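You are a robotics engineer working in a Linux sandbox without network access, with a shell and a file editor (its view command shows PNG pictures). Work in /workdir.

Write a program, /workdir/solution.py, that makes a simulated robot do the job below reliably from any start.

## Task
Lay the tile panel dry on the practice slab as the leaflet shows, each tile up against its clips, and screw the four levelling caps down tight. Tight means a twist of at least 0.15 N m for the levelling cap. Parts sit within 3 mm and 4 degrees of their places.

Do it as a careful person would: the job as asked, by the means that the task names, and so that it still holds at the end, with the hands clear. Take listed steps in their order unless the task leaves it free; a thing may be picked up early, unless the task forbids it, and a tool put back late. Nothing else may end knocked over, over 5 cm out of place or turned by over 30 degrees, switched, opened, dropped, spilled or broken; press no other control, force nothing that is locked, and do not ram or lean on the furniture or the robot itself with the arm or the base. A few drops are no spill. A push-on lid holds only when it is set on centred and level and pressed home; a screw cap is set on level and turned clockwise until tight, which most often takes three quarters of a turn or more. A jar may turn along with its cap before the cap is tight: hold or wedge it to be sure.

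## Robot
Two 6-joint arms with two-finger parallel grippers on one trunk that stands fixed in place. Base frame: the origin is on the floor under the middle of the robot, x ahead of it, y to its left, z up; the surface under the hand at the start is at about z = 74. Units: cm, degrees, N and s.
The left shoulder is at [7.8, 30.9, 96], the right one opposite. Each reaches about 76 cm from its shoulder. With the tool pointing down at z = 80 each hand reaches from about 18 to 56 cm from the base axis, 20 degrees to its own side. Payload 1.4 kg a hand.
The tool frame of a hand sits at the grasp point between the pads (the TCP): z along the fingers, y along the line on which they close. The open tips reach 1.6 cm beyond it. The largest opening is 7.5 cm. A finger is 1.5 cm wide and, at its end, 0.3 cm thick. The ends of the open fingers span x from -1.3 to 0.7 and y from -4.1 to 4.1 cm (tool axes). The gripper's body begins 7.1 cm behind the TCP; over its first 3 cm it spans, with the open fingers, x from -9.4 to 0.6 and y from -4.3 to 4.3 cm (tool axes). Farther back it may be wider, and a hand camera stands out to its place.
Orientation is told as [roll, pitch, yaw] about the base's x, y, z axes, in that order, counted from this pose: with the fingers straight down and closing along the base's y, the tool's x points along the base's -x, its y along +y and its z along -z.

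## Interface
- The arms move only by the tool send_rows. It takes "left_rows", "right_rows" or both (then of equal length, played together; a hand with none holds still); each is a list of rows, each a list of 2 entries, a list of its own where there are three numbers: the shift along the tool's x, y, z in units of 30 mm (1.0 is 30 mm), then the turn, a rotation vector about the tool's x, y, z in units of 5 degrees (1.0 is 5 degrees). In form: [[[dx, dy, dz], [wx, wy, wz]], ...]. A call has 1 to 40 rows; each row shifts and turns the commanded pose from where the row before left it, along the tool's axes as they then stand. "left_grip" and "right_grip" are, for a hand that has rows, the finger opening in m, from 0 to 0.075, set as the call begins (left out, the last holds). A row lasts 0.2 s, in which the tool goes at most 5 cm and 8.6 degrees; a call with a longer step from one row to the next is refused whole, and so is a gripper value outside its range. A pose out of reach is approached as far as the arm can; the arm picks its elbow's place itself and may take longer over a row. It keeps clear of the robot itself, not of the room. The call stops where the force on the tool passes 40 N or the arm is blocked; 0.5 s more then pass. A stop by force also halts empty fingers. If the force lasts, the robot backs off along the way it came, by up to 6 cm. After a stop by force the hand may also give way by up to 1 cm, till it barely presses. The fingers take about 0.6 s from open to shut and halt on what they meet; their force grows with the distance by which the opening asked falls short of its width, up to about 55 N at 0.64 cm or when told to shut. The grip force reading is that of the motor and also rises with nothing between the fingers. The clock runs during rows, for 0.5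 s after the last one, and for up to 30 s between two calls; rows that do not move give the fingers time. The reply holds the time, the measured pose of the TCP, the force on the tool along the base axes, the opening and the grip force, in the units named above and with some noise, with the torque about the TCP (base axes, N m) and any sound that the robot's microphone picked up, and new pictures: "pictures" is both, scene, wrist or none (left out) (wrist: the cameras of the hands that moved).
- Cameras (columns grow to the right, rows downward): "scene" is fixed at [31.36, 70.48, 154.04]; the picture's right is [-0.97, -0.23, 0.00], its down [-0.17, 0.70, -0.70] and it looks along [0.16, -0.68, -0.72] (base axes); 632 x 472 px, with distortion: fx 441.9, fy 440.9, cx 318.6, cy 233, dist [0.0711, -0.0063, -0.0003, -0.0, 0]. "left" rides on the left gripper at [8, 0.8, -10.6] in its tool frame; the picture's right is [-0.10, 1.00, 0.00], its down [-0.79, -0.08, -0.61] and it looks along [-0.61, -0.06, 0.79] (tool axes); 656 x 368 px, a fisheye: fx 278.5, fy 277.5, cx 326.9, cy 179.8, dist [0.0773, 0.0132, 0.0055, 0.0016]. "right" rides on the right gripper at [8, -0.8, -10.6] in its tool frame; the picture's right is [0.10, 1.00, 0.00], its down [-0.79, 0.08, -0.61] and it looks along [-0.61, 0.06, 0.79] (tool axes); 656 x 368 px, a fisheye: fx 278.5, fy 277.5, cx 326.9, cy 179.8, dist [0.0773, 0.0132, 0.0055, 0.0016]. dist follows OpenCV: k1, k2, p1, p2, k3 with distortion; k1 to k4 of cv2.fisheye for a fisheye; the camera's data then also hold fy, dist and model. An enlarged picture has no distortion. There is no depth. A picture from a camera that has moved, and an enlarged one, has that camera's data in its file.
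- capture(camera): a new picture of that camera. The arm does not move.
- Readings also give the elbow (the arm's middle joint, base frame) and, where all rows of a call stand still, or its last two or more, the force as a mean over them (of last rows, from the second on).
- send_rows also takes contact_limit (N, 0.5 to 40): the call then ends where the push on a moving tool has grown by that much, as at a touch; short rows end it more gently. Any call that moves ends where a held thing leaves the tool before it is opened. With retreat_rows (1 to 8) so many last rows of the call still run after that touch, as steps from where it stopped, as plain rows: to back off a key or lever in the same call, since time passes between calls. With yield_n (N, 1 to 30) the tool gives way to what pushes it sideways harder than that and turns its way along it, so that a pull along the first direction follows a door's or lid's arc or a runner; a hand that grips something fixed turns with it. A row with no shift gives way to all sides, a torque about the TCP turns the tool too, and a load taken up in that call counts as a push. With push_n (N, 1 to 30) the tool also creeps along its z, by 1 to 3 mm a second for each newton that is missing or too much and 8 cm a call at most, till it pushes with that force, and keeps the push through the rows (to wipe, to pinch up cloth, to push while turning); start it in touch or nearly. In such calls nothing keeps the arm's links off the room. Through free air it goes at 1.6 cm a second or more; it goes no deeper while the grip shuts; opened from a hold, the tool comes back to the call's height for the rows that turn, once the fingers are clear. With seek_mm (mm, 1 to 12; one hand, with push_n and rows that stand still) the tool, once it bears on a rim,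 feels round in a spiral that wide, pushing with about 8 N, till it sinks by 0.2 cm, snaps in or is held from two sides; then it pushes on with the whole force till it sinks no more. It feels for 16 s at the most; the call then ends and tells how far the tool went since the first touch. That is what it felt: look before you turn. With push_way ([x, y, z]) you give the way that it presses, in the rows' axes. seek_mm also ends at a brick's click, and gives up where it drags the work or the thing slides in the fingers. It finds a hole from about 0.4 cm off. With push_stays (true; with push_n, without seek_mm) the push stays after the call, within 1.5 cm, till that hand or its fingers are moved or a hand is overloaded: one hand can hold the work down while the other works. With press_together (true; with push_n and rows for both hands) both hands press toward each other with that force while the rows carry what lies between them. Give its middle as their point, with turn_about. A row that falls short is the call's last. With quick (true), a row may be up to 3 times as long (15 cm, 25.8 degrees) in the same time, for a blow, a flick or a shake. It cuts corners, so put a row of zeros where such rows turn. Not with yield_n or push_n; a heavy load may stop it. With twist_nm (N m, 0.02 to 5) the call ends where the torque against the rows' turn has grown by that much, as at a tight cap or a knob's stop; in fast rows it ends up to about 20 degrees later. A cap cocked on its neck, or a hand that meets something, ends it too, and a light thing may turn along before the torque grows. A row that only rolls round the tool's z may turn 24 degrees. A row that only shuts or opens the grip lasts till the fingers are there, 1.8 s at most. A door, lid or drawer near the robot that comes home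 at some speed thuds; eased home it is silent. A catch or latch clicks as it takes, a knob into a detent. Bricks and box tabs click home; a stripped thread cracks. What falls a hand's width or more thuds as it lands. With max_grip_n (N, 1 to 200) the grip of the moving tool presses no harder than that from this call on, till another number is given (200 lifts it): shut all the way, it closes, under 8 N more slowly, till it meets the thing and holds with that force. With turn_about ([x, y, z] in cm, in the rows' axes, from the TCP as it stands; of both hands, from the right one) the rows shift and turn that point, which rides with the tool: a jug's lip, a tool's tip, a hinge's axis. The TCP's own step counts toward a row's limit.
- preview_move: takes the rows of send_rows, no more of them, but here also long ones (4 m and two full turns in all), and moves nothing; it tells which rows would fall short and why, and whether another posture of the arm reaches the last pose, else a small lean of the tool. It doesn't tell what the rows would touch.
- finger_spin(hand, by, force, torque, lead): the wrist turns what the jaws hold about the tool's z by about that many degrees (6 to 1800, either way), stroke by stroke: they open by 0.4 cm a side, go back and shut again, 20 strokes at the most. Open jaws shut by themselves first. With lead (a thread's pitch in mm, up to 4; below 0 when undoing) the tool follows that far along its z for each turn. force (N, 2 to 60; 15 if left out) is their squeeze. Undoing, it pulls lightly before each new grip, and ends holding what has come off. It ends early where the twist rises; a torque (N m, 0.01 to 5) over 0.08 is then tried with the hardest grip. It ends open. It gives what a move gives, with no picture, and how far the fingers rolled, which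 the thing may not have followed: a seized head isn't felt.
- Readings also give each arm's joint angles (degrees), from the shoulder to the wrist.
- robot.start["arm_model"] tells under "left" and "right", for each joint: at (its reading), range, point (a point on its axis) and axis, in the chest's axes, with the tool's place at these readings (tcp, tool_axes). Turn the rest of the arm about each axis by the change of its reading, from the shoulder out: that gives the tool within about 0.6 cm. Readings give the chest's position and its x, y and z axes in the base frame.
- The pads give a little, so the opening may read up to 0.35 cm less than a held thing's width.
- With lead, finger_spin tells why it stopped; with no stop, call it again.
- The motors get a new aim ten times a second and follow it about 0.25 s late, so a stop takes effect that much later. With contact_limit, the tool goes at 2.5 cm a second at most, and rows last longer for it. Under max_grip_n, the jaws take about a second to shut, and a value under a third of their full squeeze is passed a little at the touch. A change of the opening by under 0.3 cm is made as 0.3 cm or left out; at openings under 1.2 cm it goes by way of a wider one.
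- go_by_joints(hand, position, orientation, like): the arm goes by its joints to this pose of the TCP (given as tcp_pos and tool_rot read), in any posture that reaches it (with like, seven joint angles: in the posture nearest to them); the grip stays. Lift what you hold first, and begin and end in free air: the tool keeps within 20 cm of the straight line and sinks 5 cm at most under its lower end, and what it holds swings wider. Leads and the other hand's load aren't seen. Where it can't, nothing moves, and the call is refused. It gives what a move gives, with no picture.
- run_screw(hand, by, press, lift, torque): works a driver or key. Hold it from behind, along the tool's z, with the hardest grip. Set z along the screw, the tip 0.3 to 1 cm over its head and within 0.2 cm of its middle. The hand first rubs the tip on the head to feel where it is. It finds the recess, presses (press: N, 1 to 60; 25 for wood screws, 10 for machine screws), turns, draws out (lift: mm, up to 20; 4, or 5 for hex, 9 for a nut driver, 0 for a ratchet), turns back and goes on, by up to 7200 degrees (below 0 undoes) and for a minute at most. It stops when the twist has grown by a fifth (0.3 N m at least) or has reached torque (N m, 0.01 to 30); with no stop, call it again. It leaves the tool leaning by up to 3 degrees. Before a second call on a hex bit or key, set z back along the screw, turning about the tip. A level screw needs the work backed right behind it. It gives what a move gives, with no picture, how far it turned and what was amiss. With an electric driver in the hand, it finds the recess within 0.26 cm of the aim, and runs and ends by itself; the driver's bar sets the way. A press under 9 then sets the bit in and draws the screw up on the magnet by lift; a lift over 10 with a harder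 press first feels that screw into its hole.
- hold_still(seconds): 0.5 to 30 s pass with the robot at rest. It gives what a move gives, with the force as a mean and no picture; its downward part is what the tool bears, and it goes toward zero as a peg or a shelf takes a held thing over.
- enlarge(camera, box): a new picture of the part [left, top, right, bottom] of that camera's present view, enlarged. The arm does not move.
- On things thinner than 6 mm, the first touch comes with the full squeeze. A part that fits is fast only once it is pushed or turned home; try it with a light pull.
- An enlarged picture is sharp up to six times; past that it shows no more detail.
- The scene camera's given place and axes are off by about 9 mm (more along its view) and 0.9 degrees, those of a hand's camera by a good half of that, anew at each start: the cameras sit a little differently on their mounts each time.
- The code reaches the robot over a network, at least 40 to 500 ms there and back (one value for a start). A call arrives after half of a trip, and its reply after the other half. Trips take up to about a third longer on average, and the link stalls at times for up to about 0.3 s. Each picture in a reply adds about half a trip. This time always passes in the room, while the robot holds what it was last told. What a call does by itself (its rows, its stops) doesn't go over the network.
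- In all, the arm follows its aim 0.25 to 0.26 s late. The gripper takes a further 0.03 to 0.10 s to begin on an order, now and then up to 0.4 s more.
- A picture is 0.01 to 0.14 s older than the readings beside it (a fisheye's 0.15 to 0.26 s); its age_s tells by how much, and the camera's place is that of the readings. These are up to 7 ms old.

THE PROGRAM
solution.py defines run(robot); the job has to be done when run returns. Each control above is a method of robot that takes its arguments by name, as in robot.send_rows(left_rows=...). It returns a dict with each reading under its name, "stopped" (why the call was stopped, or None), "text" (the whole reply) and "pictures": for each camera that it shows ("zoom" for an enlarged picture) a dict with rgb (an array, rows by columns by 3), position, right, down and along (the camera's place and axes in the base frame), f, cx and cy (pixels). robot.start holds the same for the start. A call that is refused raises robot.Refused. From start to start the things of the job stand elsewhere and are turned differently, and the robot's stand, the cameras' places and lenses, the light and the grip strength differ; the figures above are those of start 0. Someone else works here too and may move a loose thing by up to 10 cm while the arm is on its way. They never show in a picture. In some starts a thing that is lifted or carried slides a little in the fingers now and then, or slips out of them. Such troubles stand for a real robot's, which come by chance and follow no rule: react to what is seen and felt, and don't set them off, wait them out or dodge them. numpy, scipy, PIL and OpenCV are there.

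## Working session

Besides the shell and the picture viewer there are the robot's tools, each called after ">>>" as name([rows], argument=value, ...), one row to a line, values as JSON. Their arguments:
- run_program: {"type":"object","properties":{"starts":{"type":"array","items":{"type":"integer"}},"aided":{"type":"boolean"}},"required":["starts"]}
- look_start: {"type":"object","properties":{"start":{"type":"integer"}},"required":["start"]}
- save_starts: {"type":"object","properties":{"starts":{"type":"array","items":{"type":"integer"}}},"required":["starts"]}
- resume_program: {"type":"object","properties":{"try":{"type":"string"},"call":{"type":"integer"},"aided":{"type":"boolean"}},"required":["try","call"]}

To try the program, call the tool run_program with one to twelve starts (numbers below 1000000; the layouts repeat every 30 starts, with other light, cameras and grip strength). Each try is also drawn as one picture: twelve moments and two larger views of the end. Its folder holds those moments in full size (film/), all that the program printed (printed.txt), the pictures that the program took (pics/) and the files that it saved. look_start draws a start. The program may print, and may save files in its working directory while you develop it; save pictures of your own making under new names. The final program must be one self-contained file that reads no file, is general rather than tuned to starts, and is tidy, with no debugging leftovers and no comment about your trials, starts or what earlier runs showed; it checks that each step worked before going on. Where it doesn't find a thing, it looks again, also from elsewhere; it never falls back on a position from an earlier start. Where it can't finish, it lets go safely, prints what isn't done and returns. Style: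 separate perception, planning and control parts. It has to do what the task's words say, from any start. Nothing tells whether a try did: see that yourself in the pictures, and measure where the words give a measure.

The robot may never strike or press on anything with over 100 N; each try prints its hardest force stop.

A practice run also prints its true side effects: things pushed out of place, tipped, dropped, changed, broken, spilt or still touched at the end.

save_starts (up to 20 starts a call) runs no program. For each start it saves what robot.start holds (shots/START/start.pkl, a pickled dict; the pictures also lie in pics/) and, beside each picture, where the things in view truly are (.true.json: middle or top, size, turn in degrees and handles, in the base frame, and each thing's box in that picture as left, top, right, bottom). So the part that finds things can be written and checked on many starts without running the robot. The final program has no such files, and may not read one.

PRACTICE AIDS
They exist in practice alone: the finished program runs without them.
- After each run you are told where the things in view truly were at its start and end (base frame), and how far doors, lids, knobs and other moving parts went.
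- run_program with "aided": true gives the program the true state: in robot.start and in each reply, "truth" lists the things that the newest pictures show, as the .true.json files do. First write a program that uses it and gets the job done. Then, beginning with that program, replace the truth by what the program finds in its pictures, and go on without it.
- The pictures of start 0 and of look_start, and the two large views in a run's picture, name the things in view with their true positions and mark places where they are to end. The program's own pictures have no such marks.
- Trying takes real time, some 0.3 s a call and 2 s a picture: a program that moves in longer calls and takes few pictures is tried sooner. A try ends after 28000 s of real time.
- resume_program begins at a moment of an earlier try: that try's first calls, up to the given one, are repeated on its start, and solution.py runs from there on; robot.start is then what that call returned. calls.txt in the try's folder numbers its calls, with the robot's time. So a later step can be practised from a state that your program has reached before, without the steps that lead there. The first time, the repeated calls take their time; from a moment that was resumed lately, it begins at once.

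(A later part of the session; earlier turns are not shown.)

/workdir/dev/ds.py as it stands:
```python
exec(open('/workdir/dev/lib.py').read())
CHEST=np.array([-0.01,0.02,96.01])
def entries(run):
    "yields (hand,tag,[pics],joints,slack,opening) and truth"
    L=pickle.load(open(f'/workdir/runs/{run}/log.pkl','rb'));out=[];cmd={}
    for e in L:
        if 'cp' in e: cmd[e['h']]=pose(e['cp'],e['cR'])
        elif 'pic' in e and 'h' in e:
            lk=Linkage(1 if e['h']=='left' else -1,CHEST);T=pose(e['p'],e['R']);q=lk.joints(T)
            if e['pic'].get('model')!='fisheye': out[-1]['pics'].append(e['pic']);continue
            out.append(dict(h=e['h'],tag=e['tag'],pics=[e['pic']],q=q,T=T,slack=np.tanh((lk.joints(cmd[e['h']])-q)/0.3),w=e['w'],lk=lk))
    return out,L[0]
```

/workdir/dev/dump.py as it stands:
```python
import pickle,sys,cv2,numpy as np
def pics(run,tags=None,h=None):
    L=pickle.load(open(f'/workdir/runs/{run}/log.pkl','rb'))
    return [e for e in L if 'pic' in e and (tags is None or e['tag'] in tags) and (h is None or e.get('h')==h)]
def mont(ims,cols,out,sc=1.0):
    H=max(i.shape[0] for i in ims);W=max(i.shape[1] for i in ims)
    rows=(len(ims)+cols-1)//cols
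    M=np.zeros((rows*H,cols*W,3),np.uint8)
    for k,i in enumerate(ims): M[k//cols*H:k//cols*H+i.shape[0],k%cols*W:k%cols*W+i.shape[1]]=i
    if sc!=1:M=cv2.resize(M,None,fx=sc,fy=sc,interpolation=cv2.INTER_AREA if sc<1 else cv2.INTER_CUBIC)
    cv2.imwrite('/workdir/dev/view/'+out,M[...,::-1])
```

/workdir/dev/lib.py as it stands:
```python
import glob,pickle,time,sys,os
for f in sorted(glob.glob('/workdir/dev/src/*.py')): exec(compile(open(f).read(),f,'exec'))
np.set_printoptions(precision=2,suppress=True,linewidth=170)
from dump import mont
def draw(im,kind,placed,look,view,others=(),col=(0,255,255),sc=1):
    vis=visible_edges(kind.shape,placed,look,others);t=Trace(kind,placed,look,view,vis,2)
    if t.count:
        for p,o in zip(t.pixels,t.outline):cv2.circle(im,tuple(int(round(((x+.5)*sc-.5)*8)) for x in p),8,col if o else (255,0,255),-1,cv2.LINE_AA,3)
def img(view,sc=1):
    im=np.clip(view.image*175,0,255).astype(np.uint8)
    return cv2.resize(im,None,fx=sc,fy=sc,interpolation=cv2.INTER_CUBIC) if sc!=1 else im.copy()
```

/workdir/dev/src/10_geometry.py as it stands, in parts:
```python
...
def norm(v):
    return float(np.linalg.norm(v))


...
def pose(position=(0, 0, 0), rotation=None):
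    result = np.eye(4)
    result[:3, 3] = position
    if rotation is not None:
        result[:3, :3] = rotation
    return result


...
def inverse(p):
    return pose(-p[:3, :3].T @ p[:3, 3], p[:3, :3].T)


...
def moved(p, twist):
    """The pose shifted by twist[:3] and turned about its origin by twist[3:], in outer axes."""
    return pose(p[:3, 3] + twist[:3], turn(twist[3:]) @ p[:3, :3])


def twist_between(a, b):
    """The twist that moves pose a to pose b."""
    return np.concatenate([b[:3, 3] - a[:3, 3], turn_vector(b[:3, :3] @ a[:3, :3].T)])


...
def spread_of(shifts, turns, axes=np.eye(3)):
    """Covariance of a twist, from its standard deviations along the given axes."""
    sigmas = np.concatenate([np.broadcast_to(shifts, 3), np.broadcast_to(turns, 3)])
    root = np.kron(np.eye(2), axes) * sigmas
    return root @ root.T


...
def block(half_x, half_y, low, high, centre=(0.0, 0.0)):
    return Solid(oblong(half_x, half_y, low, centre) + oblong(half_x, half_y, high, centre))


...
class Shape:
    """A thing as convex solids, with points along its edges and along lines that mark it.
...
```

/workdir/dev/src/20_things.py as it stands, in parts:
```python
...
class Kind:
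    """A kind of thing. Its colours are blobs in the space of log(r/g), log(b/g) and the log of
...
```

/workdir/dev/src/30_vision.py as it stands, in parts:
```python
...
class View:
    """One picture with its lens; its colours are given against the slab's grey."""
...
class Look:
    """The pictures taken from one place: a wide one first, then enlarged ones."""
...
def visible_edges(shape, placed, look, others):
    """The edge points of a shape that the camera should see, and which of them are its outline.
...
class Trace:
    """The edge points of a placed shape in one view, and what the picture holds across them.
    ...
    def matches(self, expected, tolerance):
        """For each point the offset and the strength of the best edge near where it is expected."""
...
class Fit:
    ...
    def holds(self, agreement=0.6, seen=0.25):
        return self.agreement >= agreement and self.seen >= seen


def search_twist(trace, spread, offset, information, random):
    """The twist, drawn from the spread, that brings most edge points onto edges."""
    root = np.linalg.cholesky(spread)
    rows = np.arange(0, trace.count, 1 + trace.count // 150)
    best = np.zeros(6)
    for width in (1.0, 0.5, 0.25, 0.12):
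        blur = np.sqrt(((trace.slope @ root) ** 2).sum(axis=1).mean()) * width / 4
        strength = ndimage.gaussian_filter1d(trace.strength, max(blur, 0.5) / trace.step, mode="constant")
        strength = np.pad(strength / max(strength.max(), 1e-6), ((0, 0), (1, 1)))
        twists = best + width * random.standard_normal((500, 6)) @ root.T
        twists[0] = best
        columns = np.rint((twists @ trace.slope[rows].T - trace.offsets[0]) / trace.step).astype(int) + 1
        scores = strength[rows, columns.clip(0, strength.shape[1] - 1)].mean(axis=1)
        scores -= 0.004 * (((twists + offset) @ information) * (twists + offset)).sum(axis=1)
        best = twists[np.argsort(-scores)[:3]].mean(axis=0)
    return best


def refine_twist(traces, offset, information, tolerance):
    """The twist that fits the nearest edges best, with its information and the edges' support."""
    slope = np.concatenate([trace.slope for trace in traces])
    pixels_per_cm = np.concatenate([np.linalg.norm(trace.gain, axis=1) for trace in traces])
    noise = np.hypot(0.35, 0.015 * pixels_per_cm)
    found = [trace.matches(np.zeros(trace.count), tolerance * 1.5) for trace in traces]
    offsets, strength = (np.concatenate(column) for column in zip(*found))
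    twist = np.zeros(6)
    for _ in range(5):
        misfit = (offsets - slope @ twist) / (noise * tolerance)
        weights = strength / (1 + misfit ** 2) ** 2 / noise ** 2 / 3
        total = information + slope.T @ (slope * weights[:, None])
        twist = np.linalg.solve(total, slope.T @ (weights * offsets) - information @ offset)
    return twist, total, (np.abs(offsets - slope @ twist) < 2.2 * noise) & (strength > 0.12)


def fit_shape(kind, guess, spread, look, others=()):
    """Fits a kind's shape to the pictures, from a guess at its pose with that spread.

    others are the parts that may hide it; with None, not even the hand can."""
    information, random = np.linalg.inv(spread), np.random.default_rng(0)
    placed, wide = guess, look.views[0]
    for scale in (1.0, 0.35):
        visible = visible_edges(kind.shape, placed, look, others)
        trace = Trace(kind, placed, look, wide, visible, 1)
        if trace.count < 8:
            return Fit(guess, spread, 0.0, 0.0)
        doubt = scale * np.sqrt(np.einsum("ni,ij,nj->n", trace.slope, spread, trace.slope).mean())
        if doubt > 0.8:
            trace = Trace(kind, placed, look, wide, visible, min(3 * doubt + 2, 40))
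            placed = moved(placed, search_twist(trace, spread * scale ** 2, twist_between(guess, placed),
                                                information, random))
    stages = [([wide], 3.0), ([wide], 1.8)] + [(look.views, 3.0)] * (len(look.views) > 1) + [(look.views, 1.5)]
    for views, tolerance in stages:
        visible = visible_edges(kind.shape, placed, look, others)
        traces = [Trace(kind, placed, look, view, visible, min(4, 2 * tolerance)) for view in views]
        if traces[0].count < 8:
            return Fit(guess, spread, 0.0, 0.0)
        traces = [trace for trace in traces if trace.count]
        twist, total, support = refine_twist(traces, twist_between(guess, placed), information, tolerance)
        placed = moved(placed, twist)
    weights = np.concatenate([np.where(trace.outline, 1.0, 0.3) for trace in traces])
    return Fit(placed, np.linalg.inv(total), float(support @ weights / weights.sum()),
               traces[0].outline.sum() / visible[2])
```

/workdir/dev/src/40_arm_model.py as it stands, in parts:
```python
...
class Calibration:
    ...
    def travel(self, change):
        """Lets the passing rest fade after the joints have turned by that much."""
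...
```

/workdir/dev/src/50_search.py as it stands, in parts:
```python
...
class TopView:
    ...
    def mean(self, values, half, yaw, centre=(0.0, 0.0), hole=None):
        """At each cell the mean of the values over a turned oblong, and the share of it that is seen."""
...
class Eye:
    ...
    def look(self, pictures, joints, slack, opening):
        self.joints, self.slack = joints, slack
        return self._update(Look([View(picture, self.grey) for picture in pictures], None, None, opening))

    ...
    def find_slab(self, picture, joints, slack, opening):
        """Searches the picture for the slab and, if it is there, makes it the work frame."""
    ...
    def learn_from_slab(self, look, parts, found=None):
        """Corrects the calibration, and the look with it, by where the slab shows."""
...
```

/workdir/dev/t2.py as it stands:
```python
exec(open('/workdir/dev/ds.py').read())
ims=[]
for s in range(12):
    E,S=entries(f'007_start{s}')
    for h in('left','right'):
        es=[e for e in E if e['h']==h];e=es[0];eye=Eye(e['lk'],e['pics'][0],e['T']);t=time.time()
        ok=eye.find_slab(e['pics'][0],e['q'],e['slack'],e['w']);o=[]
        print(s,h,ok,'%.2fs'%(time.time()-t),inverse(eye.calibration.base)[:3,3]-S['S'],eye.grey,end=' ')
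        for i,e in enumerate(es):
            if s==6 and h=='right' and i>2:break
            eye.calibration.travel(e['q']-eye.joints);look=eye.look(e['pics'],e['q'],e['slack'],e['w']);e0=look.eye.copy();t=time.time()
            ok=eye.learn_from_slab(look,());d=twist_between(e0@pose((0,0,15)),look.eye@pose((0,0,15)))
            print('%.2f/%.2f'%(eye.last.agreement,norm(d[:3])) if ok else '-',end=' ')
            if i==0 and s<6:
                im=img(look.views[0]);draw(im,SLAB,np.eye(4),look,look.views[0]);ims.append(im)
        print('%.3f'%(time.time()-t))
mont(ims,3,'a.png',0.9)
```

```bash
cd /workdir/dev; python3 - <<'E'
import re
p='src/30_vision.py';s=open(p).read()
a=s.index('def search_twist');b=s.index('def refine_twist')
s=s[:a]+'''def search_twist(trace, spread, offset, information, doubt):
    """The twist that brings most edge points onto edges.

    Twists are drawn from the spread; the best of them are pulled in on ever sharper edges."""
    rows = np.arange(0, trace.count, 1 + trace.count // 160)
    slope = trace.slope[rows]
    twists = np.random.default_rng(0).standard_normal((1200, 6)) @ np.linalg.cholesky(spread).T
    twists[0] = 0

    def read(table):
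        columns = np.rint((twists @ slope.T - trace.offsets[0]) / trace.step).astype(int) + 1
        return np.pad(table, ((0, 0), (1, 1)))[np.arange(len(rows)), columns.clip(0, table.shape[1] + 1)]

    def ranked(support):
        penalty = 0.003 * (((twists + offset) @ information) * (twists + offset)).sum(axis=1)
        return twists[np.argsort(penalty - read(support).mean(axis=1))]

    for blur, kept in zip(np.geomspace(max(doubt / 3, 1.2), 0.8, 4), (40, 24, 12, 6)):
        apart = trace.offsets[:, None] - trace.offsets
        bell = np.exp(-0.5 * (apart / blur) ** 2) * trace.step
        mass = trace.strength[rows] @ bell
        pull = trace.strength[rows] @ (bell * apart) / (mass + 1e-3)
        support = np.tanh(mass / 2)
        twists = ranked(support)[:kept]
        for _ in range(3):
            weighted = slope.T * read(support)[:, None] / (4 * blur ** 2)
            push = np.einsum("kin,kn->ki", weighted, read(pull)) * 1.4 - (twists + offset) @ information
            twists = twists + np.linalg.solve(weighted @ slope + information, push[..., None])[..., 0]
    return ranked(support)[0]


'''+s[b:]
s=s.replace("information, random = np.linalg.inv(spread), np.random.default_rng(0)","information = np.linalg.inv(spread)").replace("information, random))","information, doubt))")
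open(p,'w').write(s)
E
python3 t2.py | cut -d']' -f3
```

```text
 0.99/0.00 0.98/1.24 0.97/0.44 0.98/0.01 0.97/0.09 1.00/0.17 1.00/0.13 1.00/0.20 1.00/0.07 1.00/0.17 0.035
 0.98/0.00 0.87/1.62 0.98/1.21 1.00/0.23 1.00/0.06 1.00/0.47 0.98/0.06 0.99/0.41 1.00/0.15 - 0.023
 0.99/0.00 0.80/0.41 0.98/0.83 0.90/0.19 0.99/0.06 0.97/0.28 1.00/0.09 1.00/0.26 0.98/0.03 0.98/0.13 0.032
 0.95/0.01 0.90/0.53 0.99/0.21 0.99/0.44 0.99/0.21 1.00/0.11 0.93/0.08 1.00/0.29 0.98/0.10 0.95/0.15 0.025
 0.99/0.00 0.81/0.20 0.97/0.97 0.91/0.10 1.00/0.08 0.95/0.19 0.99/0.24 1.00/0.41 0.98/0.12 0.99/0.10 0.033
 0.97/0.00 0.72/1.13 0.94/1.02 1.00/0.82 1.00/0.12 0.99/0.09 1.00/0.07 - 1.00/0.18 0.92/0.14 0.027
 1.00/0.00 1.00/0.31 1.00/0.22 0.96/0.28 0.98/0.08 0.99/0.16 1.00/0.05 - 0.99/0.15 1.00/0.22 0.031
 0.89/0.00 0.91/0.45 0.85/0.57 0.97/0.16 0.97/0.16 0.95/0.40 0.77/0.14 - 0.96/0.11 - 0.026
 0.97/0.00 0.89/0.60 0.97/1.04 0.92/0.40 0.96/0.28 1.00/0.24 1.00/0.16 - 1.00/0.16 0.97/0.29 0.032
 1.00/0.00 0.94/0.53 0.98/0.36 1.00/0.21 1.00/0.04 0.99/0.30 0.92/0.12 - 1.00/0.25 0.96/0.26 0.027
 0.99/0.00 0.98/0.60 0.98/0.51 0.92/0.66 0.99/0.06 1.00/0.31 1.00/0.18 1.00/0.24 1.00/0.04 0.99/0.10 0.029
 0.97/0.00 0.95/0.11 0.98/0.18 0.94/0.24 1.00/0.05 1.00/0.20 0.99/0.07 0.99/0.20 1.00/0.16 - 0.064
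 0.97/0.00 0.72/0.49 0.99/0.49 0.97/0.43 1.00/0.04 1.00/0.10 0.99/0.03 1.00/0.15 1.00/0.07 1.00/0.07 0.035
 1.00/0.00 0.74/0.26 1.00/0.49 0.038
 1.00/0.00 0.92/0.32 0.94/0.31 0.98/0.22 0.96/0.09 0.99/0.14 1.00/0.10 1.00/0.20 1.00/0.02 0.84/0.06 0.032
 0.98/0.00 0.82/0.62 0.97/0.52 1.00/0.33 1.00/0.33 0.99/0.20 0.91/0.13 0.98/0.19 0.99/0.16 - 0.025
 1.00/0.00 0.80/0.72 0.95/0.67 0.96/0.38 0.98/0.17 1.00/0.16 1.00/0.21 1.00/0.06 1.00/0.14 0.80/0.17 0.030
 0.97/0.00 0.92/0.42 0.92/0.36 0.84/0.31 1.00/0.02 0.98/0.30 0.86/0.07 0.98/0.19 0.98/0.06 - 0.026
 0.97/0.00 0.77/0.50 0.86/0.51 0.92/0.16 0.97/0.10 0.98/0.37 - 1.00/0.39 1.00/0.26 1.00/0.39 0.035
 0.96/0.00 0.90/0.60 0.88/0.70 0.99/0.43 1.00/0.13 0.86/0.33 0.76/0.23 - 0.96/0.39 - 0.025
 0.99/0.00 0.93/0.65 0.93/0.21 0.95/0.16 0.96/0.05 0.96/0.18 0.99/0.11 1.00/0.25 0.98/0.09 0.99/0.32 0.037
 0.94/0.00 0.85/0.88 0.87/0.83 0.97/0.57 0.98/0.10 0.94/0.30 0.88/0.18 - 0.94/0.34 0.68/0.20 0.025
 1.00/0.00 1.00/0.15 1.00/0.27 0.90/0.22 0.98/0.07 1.00/0.35 1.00/0.07 1.00/0.17 1.00/0.04 1.00/0.18 0.041
 0.93/0.00 0.88/1.03 0.86/1.03 0.99/0.04 0.99/0.08 0.94/0.24 0.77/0.23 0.96/0.11 0.95/0.07 0.87/0.18 0.031
```

```bash
cd /workdir/dev; cat >> lib.py <<'E'
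def drawres(im,kind,placed,look,view,others=(),sc=1):
    vis=visible_edges(kind.shape,placed,look,others);t=Trace(kind,placed,look,view,vis,3)
    if not t.count:return
    o,st=t.matches(np.zeros(t.count),2.2);noise=np.hypot(0.35,0.015*np.linalg.norm(t.gain,axis=1))
    for p,oo,s,n,ol in zip(t.pixels,o,st,noise,t.outline):
        col=((0,255,0) if ol else (0,200,255)) if abs(oo)<2.2*n and s>0.12 else (255,0,0) if s>0.12 else (255,0,255)
        cv2.circle(im,tuple(int(round(((x+.5)*sc-.5)*8)) for x in p),9,col,-1,cv2.LINE_AA,3)
E
cat > t3.py <<'E'
exec(open('/workdir/dev/ds.py').read())
ims=[]
for s,h,idx in((6,'left',(1,)),(2,'right',(1,)),(10,'right',(9,6)),(9,'left',(1,6))):
        E,S=entries(f'007_start{s}')
        es=[e for e in E if e['h']==h];e=es[0];eye=Eye(e['lk'],e['pics'][0],e['T']);t=time.time()
        ok=eye.find_slab(e['pics'][0],e['q'],e['slack'],e['w']);o=[]
        for i,e in enumerate(es):
            eye.calibration.travel(e['q']-eye.joints);look=eye.look(e['pics'],e['q'],e['slack'],e['w']);e0=look.eye.copy();t=time.time()
            ok=eye.learn_from_slab(look,())
            if i in idx:
                im=img(look.views[0]);drawres(im,SLAB,np.eye(4),look,look.views[0]);ims.append(im)
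mont(ims,2,'a.png',1.2)
E
python3 t3.py
```

```text
(no output)
```

View /workdir/dev/view/a.png

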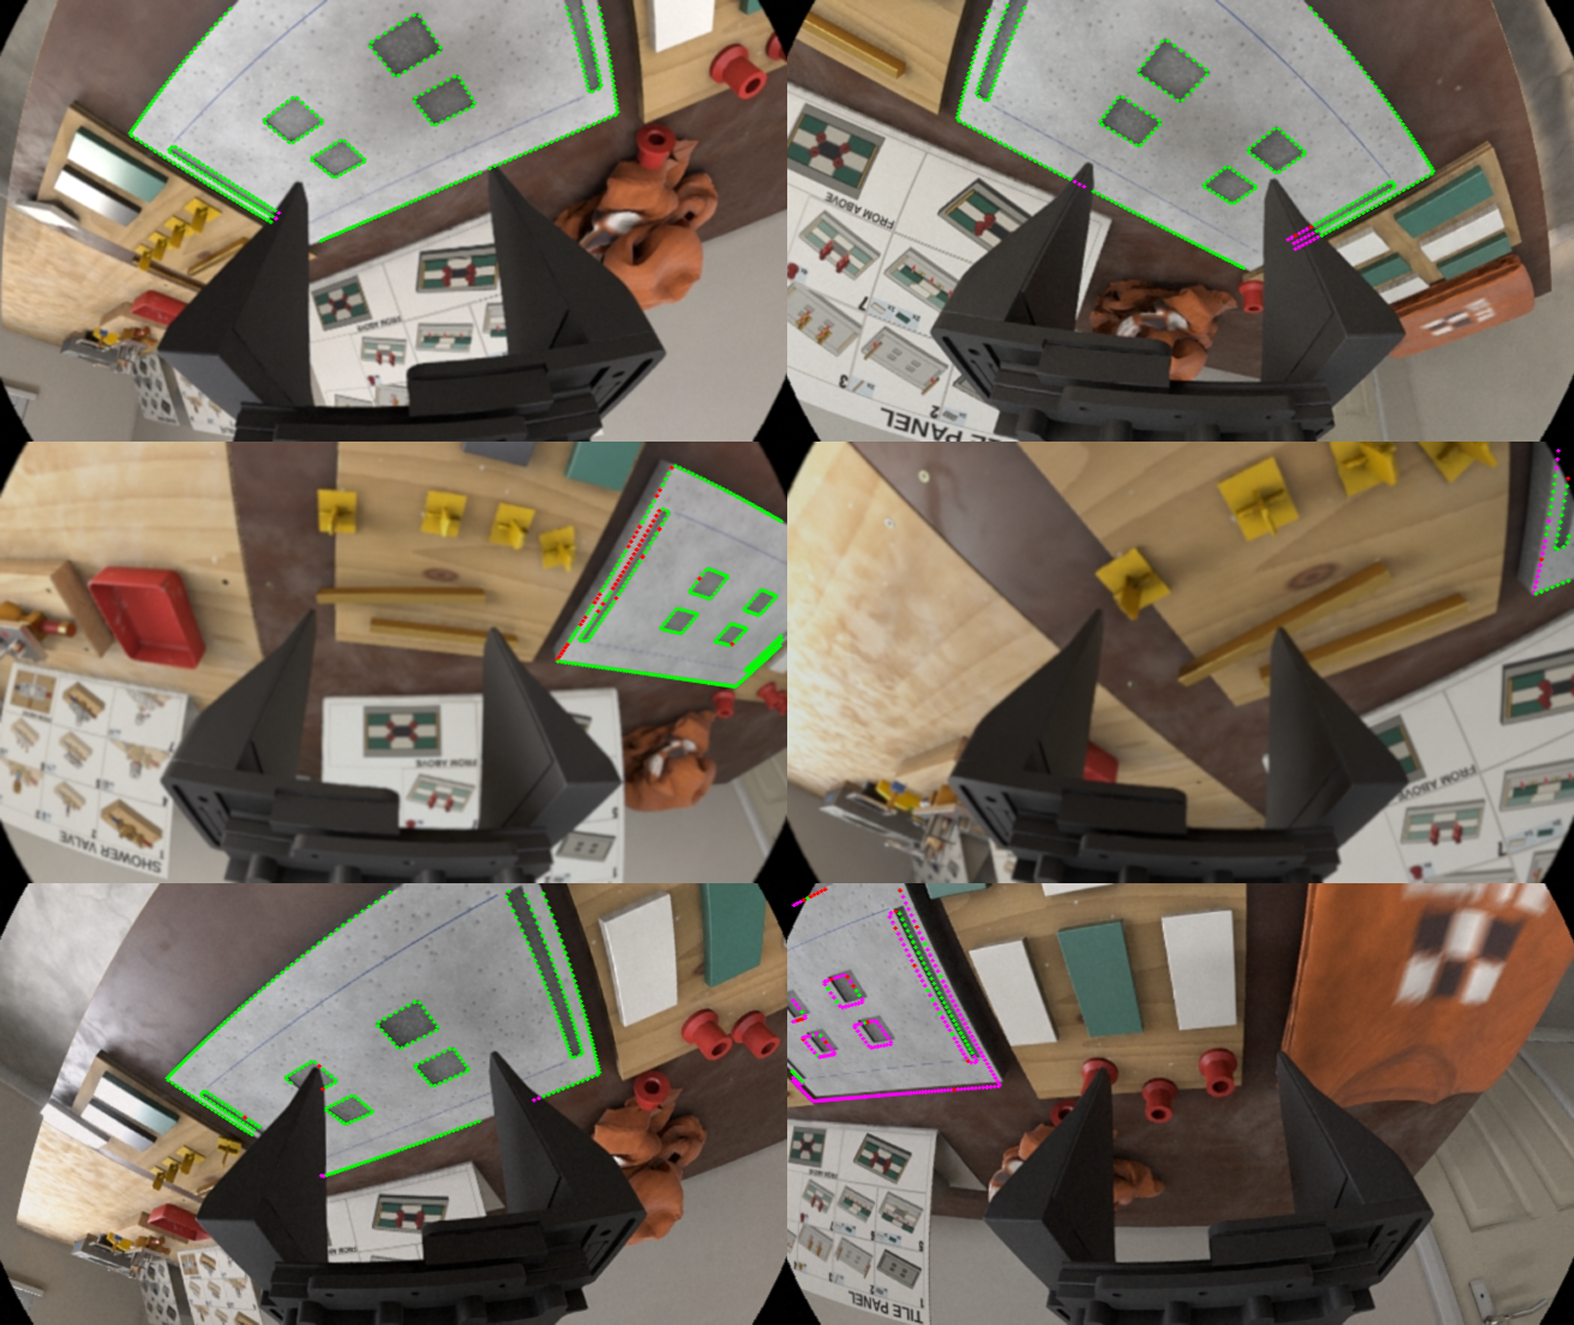

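```bash
cd /workdir/dev; cat > t4.py <<'E'
exec(open('/workdir/dev/ds.py').read())
ims=[];D={}
for s in range(12):
    E,S=entries(f'007_start{s}')
    for h in('left','right'):
        es=[e for e in E if e['h']==h];e=es[0];eye=Eye(e['lk'],e['pics'][0],e['T'])
        ok=eye.find_slab(e['pics'][0],e['q'],e['slack'],e['w']);o=[];fs=[]
        for i,e in enumerate(es):
            if s==6 and h=='right' and i>2:break
            eye.calibration.travel(e['q']-eye.joints);look=eye.look(e['pics'][:1],e['q'],e['slack'],e['w'])
            f=fit_shape(SLAB,np.eye(4),spread_of(0.8,2),look);f=fit_shape(SLAB,f.pose,spread_of(0.2,.5),look)
            if f.holds(0.6,0.3):o.append(dict(e,pics=None,T_cs=inverse(look.eye)@f.pose,spread=f.spread,a=f.agreement,seen=f.seen))
            if f.holds(0.6,0.3):eye.learn_from_slab(look,(),f.pose)
            if e['w']>7 and e['tag'] in('cal','first'):
                look=eye.look(e['pics'],e['q'],e['slack'],e['w'])
                g=look.eye@inverse(eye.calibration.camera_in_tool)
                f=fit_shape(FINGERS,g,spread_of(0.6,0.6),look,None);fs.append((twist_between(np.eye(4),inverse(g)@f.pose),f.agreement))
                if i==1 and len(ims)<12:
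                    v=look.views[1];im=img(v);drawres(im,FINGERS,f.pose,look,v,None);ims.append(im[100:])
        print(s,h,len(o),*[f'{a[:3]}{b:.2f}' for a,b in fs])
        D[s,h]=(o,eye.calibration.base,eye.calibration.camera_in_tool,eye.grey)
pickle.dump(D,open('cal2.pkl','wb'))
mont(ims[:6],3,'a.png',0.9)
E
python3 t4.py
```

```text
0 left 10 [-0.3  -0.31  0.23]0.61 [-0.3  -0.29  0.25]0.54 [-0.3  -0.31  0.25]0.59 [-0.3  -0.31  0.25]0.60
0 right 9 [-0.05 -0.3  -0.06]0.60 [-0.04 -0.3  -0.05]0.54 [-0.04 -0.32 -0.05]0.60 [-0.07 -0.31 -0.04]0.61
1 left 9 [0.56 0.08 0.15]0.60 [0.55 0.08 0.13]0.55 [0.55 0.08 0.21]0.54 [0.55 0.08 0.2 ]0.57
1 right 9 [-0.4  -0.3   0.73]0.54 [-0.42 -0.28  0.79]0.58 [-0.4  -0.31  0.78]0.64 [-0.39 -0.31  0.74]0.58
2 left 10 [-0.5  -0.51 -0.26]0.56 [-0.49 -0.5  -0.32]0.55 [-0.49 -0.51 -0.27]0.58 [-0.51 -0.5  -0.27]0.57
2 right 9 [ 0.59  0.01 -0.15]0.62 [ 0.57  0.02 -0.1 ]0.58 [ 0.58  0.   -0.11]0.62 [ 0.58  0.02 -0.13]0.61
3 left 10 [-0.2   0.02 -0.86]0.61 [-0.21  0.03 -0.84]0.61 [-0.22  0.03 -0.77]0.63 [-0.23  0.04 -0.75]0.58
3 right 9 [-0.1   0.06  0.32]0.52 [-0.14  0.09  0.28]0.57 [-0.12  0.07  0.24]0.62 [-0.14  0.08  0.22]0.60
4 left 9 [ 0.61  0.42 -1.56]0.56 [ 0.08  0.06 -0.56]0.31 [ 0.61  0.43 -1.54]0.54 [ 0.61  0.43 -1.55]0.54
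4 right 9 [-0.33 -0.14  0.14]0.58 [-0.35 -0.13  0.14]0.57 [-0.33 -0.14  0.15]0.58 [-0.35 -0.13  0.14]0.61
5 left 9 [ 0.09 -0.1  -0.6 ]0.63 [ 0.07 -0.1  -0.59]0.57 [ 0.07 -0.12 -0.55]0.60 [ 0.02 -0.1  -0.45]0.59
5 right 9 [ 0.42 -0.37  0.07]0.59 [ 0.42 -0.38  0.11]0.59 [ 0.43 -0.38  0.07]0.61 [ 0.43 -0.38  0.04]0.61
6 left 10 [ 0.79  0.21 -0.83]0.57 [ 0.78  0.2  -0.83]0.52 [ 0.78  0.21 -0.81]0.57 [ 0.78  0.22 -0.8 ]0.55
6 right 3 [-0.2  -0.13  0.1 ]0.56 [-0.21 -0.13  0.09]0.58 [-0.22 -0.16  0.13]0.56
7 left 10 [-0.52 -0.21  0.  ]0.56 [-0.53 -0.18 -0.02]0.55 [-0.52 -0.2  -0.01]0.58 [-0.52 -0.2  -0.02]0.58
7 right 9 [ 0.16 -0.25 -0.57]0.59 [ 0.16 -0.26 -0.5 ]0.59 [ 0.19 -0.26 -0.58]0.60 [ 0.16 -0.27 -0.55]0.57
8 left 10 [-0.64 -0.2   0.13]0.55 [-0.64 -0.18  0.12]0.52 [-0.63 -0.2   0.12]0.59 [-0.69 -0.2   0.23]0.55
8 right 9 [-0.06 -0.05 -0.01]0.56 [-0.08 -0.06  0.06]0.57 [-0.05 -0.06 -0.02]0.63 [-0.07 -0.05 -0.01]0.56
9 left 10 [-0.01  0.6   0.25]0.59 [-0.01  0.6   0.23]0.62 [-0.01  0.61  0.28]0.57 [-0.04  0.62  0.33]0.59
9 right 9 [ 0.29 -0.16 -0.78]0.59 [ 0.28 -0.17 -0.74]0.57 [ 0.3  -0.15 -0.78]0.61 [ 0.3  -0.15 -0.83]0.58
10 left 10 [0.1  0.06 0.29]0.62 [0.09 0.06 0.26]0.56 [0.09 0.06 0.32]0.56 [0.09 0.06 0.29]0.58
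10 right 9 [ 0.23  0.35 -0.11]0.55 [ 0.21  0.35 -0.03]0.55 [ 0.24  0.35 -0.11]0.57 [ 0.19  0.35 -0.04]0.55
11 left 9 [-0.05  0.04 -0.4 ]0.60 [-0.06  0.05 -0.36]0.55 [-0.06  0.03 -0.34]0.58 [-0.05  0.05 -0.38]0.61
11 right 9 [ 0.2  -0.07  0.24]0.55 [ 0.17 -0.08  0.27]0.57 [ 0.19 -0.07  0.18]0.62 [ 0.18 -0.06  0.14]0.55
```

View /workdir/dev/view/a.png

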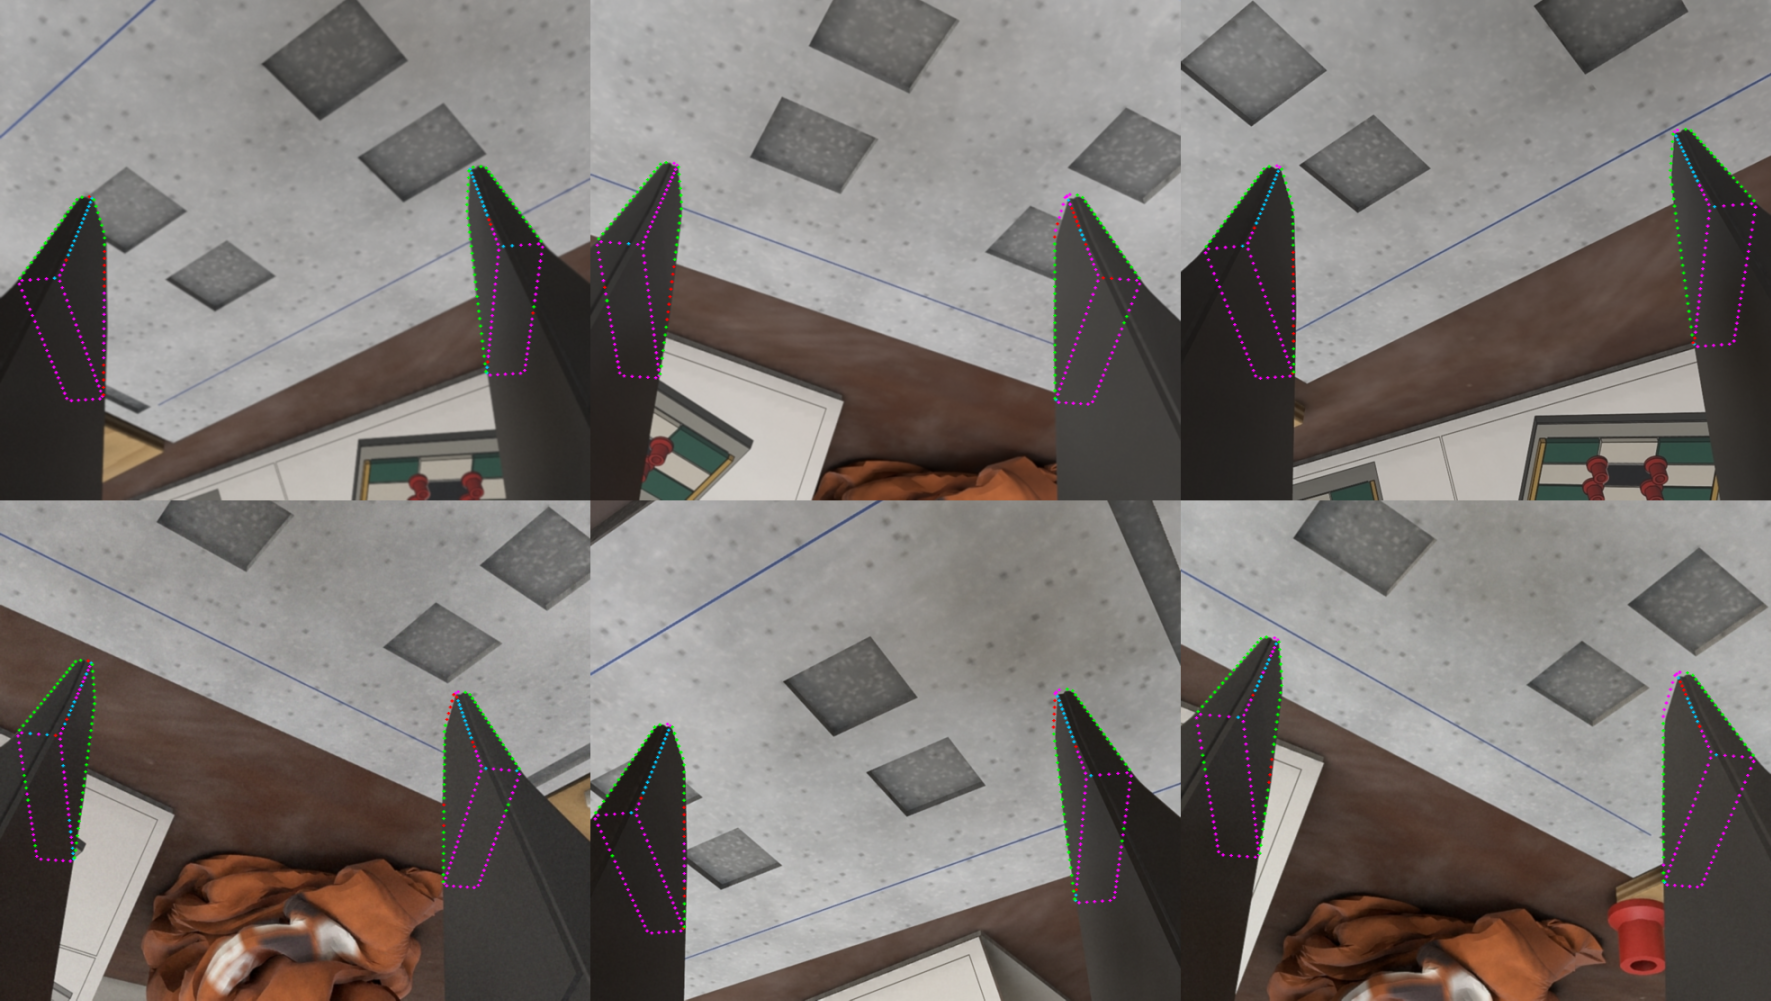

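```bash
cd /workdir/dev; cat > ba.py <<'E'
def bundle(kind,make,p0,psig,groups,iters=4,tol=(3,2,1.5,1.5,1.5,1.5,1.5,1.5),verbose=True):
    """groups: dict(looks=[(look,rel)], pose, prior(pose), spread, others); make(p,look)->Shape.  rel: placed=rel@pose"""
    p=np.array(p0,float);psig=np.broadcast_to(np.array(psig,float),p.shape);n=len(p)
    for it in range(iters):
        A=np.diag(1/psig**2);b=(np.array(p0)-p)/psig**2;keep=[];rs=[];cache={};sup=[]
        for g in groups:
            Js=[];Ks=[];os_=[];ss=[];ns=[]
            for look in g['looks']:
                key=round(look.opening,2) if kind.sort=='hand' else 0
                if key not in cache:
                    sh=make(p,look);d=[]
                    for e in np.eye(n):
                        s2=make(p+1e-5*e,look)
                        from scipy.spatial import cKDTree
                        dist,idx=cKDTree(s2.points).query(sh.points);d.append(np.where(dist[:,None]<1e-3,s2.points[idx]-sh.points,0)/1e-5)
                    cache[key]=sh,np.stack(d,-1)
                sh,dP=cache[key];k=Kind(kind.name,kind.sort,sh,kind.colours)
                vis=visible_edges(sh,g['pose'],look,g.get('others',()))
                for v in look.views:
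                    t=Trace(k,g['pose'],look,v,vis,4)
                    if t.count<5:continue
                    o,st=t.matches(np.zeros(t.count),tol[it]*1.5)
                    Js.append(t.slope);Ks.append(np.einsum('ni,ij,njk->nk',t.gain,g['pose'][:3,:3],dP[t.index]));os_.append(o);ss.append(st);ns.append(np.hypot(.35,.015*np.linalg.norm(t.gain,axis=1)))
            if not Js:continue
            J,K,o,st,nz=map(np.concatenate,(Js,Ks,os_,ss,ns));w=st/(1+(o/nz/tol[it])**2)**2/nz**2/3
            I=np.linalg.inv(g['spread']);off=twist_between(g['prior'],g['pose'])
            Hx=np.linalg.inv(I+J.T@(J*w[:,None]));bx=J.T@(w*o)-I@off;C=J.T@(K*w[:,None])
            A+=K.T@(K*w[:,None])-C.T@Hx@C;b+=K.T@(w*o)-C.T@Hx@bx;keep.append((g,Hx,bx,C));rs.append((o/nz)[st>.12]);sup.append((np.abs(o)<2.2*nz)&(st>.12))
        d=np.linalg.solve(A,b);p+=d
        for g,Hx,bx,C in keep:g['pose']=moved(g['pose'],Hx@(bx-C@d))
        if verbose:print(it,'med %.2f sup %.2f'%(np.median(np.abs(np.concatenate(rs))),np.concatenate(sup).mean()),np.round(p,3).tolist() if it==iters-1 else '')
    if verbose:print('sig',np.round(np.sqrt(np.diag(np.linalg.inv(A))),3).tolist())
    return p
E
cat > t5.py <<'E'
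exec(open('/workdir/dev/ds.py').read());exec(open('ba.py').read())
D=pickle.load(open('cal2.pkl','rb'))
P0=np.array([(-3.8,0,-2.6),(-2.0,0,-0.4),(-0.6,0,1.3),(-0.2,0.02,1.58),(0.45,0.1,1.6),(0.5,0.27,1.58),(0.58,0.38,1.3),(0.6,0.72,-1.05),(0.6,1.5,-3)])
def make(p,look):
    p=np.reshape(p,(-1,len(P0),3));lines=[]
    for k,s in enumerate((1,-1)):
        P=(p[k%len(p)]+(0,look.opening/2,0))*(1,s,1)
        for i,(a,b) in enumerate(zip(P,P[1:])):lines.append((a,b,np.array([0,-s,0.]) if i<4 else np.array([.6,0,.8]) if i==4 else np.array([0,s,0.])))
    sh=Shape([block(1,1,0,1)],0.15,lines);m=sh.owner<0
    for a in('points','along','one','other','owner'):setattr(sh,a,getattr(sh,a)[m])
    return sh
G=[]
for s in range(12):
    E,S=entries(f'007_start{s}')
    for h in('left','right'):
        es=[e for e in E if e['h']==h and len(e['pics'])>1 and e['tag']=='cal'];_,_,cam,grey=D[s,h]
        looks=[Look([View(p,grey) for p in e['pics'][1:]],cam,np.eye(4),e['w']) for e in es]
        l0=Look([View(p,grey) for p in es[0]['pics']],cam,np.eye(4),7.5)
        f=max((fit_shape(FINGERS,pose(x),spread_of(0.6,0.6),l0,None) for x in[(0,0,0),(.6,0,-.8),(-.6,0,.8)]),key=lambda f:f.agreement)
        G.append(dict(looks=looks,pose=f.pose,prior=np.eye(4),spread=spread_of(.5,.5),others=None,h=h,s=s))
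p=bundle(FINGERS,make,P0.ravel(),0.15,G,8);print(p.reshape(-1,3))
X=np.array([twist_between(np.eye(4),g['pose']) for g in G]);print(X[0::2].mean(0),X[1::2].mean(0),X.std(0))
p2=bundle(FINGERS,make,np.r_[p,p],0.1,G,3,tol=(2,1.5,1.5));print(np.c_[p2.reshape(2,-1,3)[0],p2.reshape(2,-1,3)[1]])
pickle.dump((p,[(g['s'],g['h'],g['pose']) for g in G]),open('fing.pkl','wb'))
ims=[]
for g in G[:3]:
    for l in g['looks']:
        im=img(l.views[0]);drawres(im,Kind('','hand',make(p,l),FINGERS.colours),g['pose'],l,l.views[0],None);ims.append(im[150:])
mont(ims,3,'a.png',0.9)
E
python3 t5.py | cut -c1-200
```

```text
0 med 1.31 sup 0.69 
1 med 0.38 sup 0.94 
2 med 0.19 sup 0.99 
3 med 0.15 sup 0.99 
4 med 0.14 sup 0.99 
5 med 0.14 sup 0.99 
6 med 0.14 sup 0.99 
7 med 0.14 sup 0.99 [-3.984, 0.148, -2.427, -1.857, 0.004, -0.046, -0.557, -0.0, 1.397, -0.228, 0.003, 1.436, 0.488, 0.006, 1.442, 0.598, 0.234, 1.439, 0.567, 0.311, 1.255, 0.581, 0.759, -1.303, 0.603
sig [0.107, 0.008, 0.117, 0.06, 0.003, 0.064, 0.053, 0.004, 0.056, 0.131, 0.006, 0.056, 0.051, 0.007, 0.057, 0.059, 0.021, 0.078, 0.05, 0.027, 0.14, 0.049, 0.007, 0.054, 0.058, 0.064, 0.139]
[[-3.98  0.15 -2.43]
 [-1.86  0.   -0.05]
 [-0.56 -0.    1.4 ]
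 [-0.23  0.    1.44]
 [ 0.49  0.01  1.44]
 [ 0.6   0.23  1.44]
 [ 0.57  0.31  1.25]
 [ 0.58  0.76 -1.3 ]
 [ 0.6   1.46 -3.02]]
[ 0.    0.03 -0.19  0.11 -0.03  0.04] [ 0.07 -0.09  0.07 -0.05  0.07  0.13] [0.38 0.25 0.5  0.34 0.2  0.37]
0 med 0.14 sup 0.99 
1 med 0.13 sup 0.99 
2 med 0.13 sup 0.99 [-3.995, 0.143, -2.417, -1.835, -0.002, -0.018, -0.555, -0.004, 1.399, -0.23, -0.001, 1.428, 0.484, 0.002, 1.432, 0.603, 0.23, 1.415, 0.557, 0.311, 1.251, 0.57, 0.759, -1.306, 0.58
sig [0.073, 0.025, 0.079, 0.052, 0.024, 0.056, 0.042, 0.024, 0.045, 0.098, 0.025, 0.045, 0.036, 0.025, 0.046, 0.045, 0.03, 0.067, 0.031, 0.03, 0.096, 0.031, 0.025, 0.039, 0.047, 0.052, 0.094, 0.072, 0
[[-4.    0.14 -2.42 -3.98  0.15 -2.43]
 [-1.84 -0.   -0.02 -1.83  0.01 -0.02]
 [-0.55 -0.    1.4  -0.55  0.    1.4 ]
 [-0.23 -0.    1.43 -0.23  0.01  1.43]
 [ 0.48  0.    1.43  0.49  0.01  1.43]
 [ 0.6   0.23  1.42  0.61  0.23  1.41]
 [ 0.56  0.31  1.25  0.57  0.31  1.25]
 [ 0.57  0.76 -1.31  0.58  0.76 -1.32]
 [ 0.59  1.46 -3.02  0.61  1.45 -3.02]]
```

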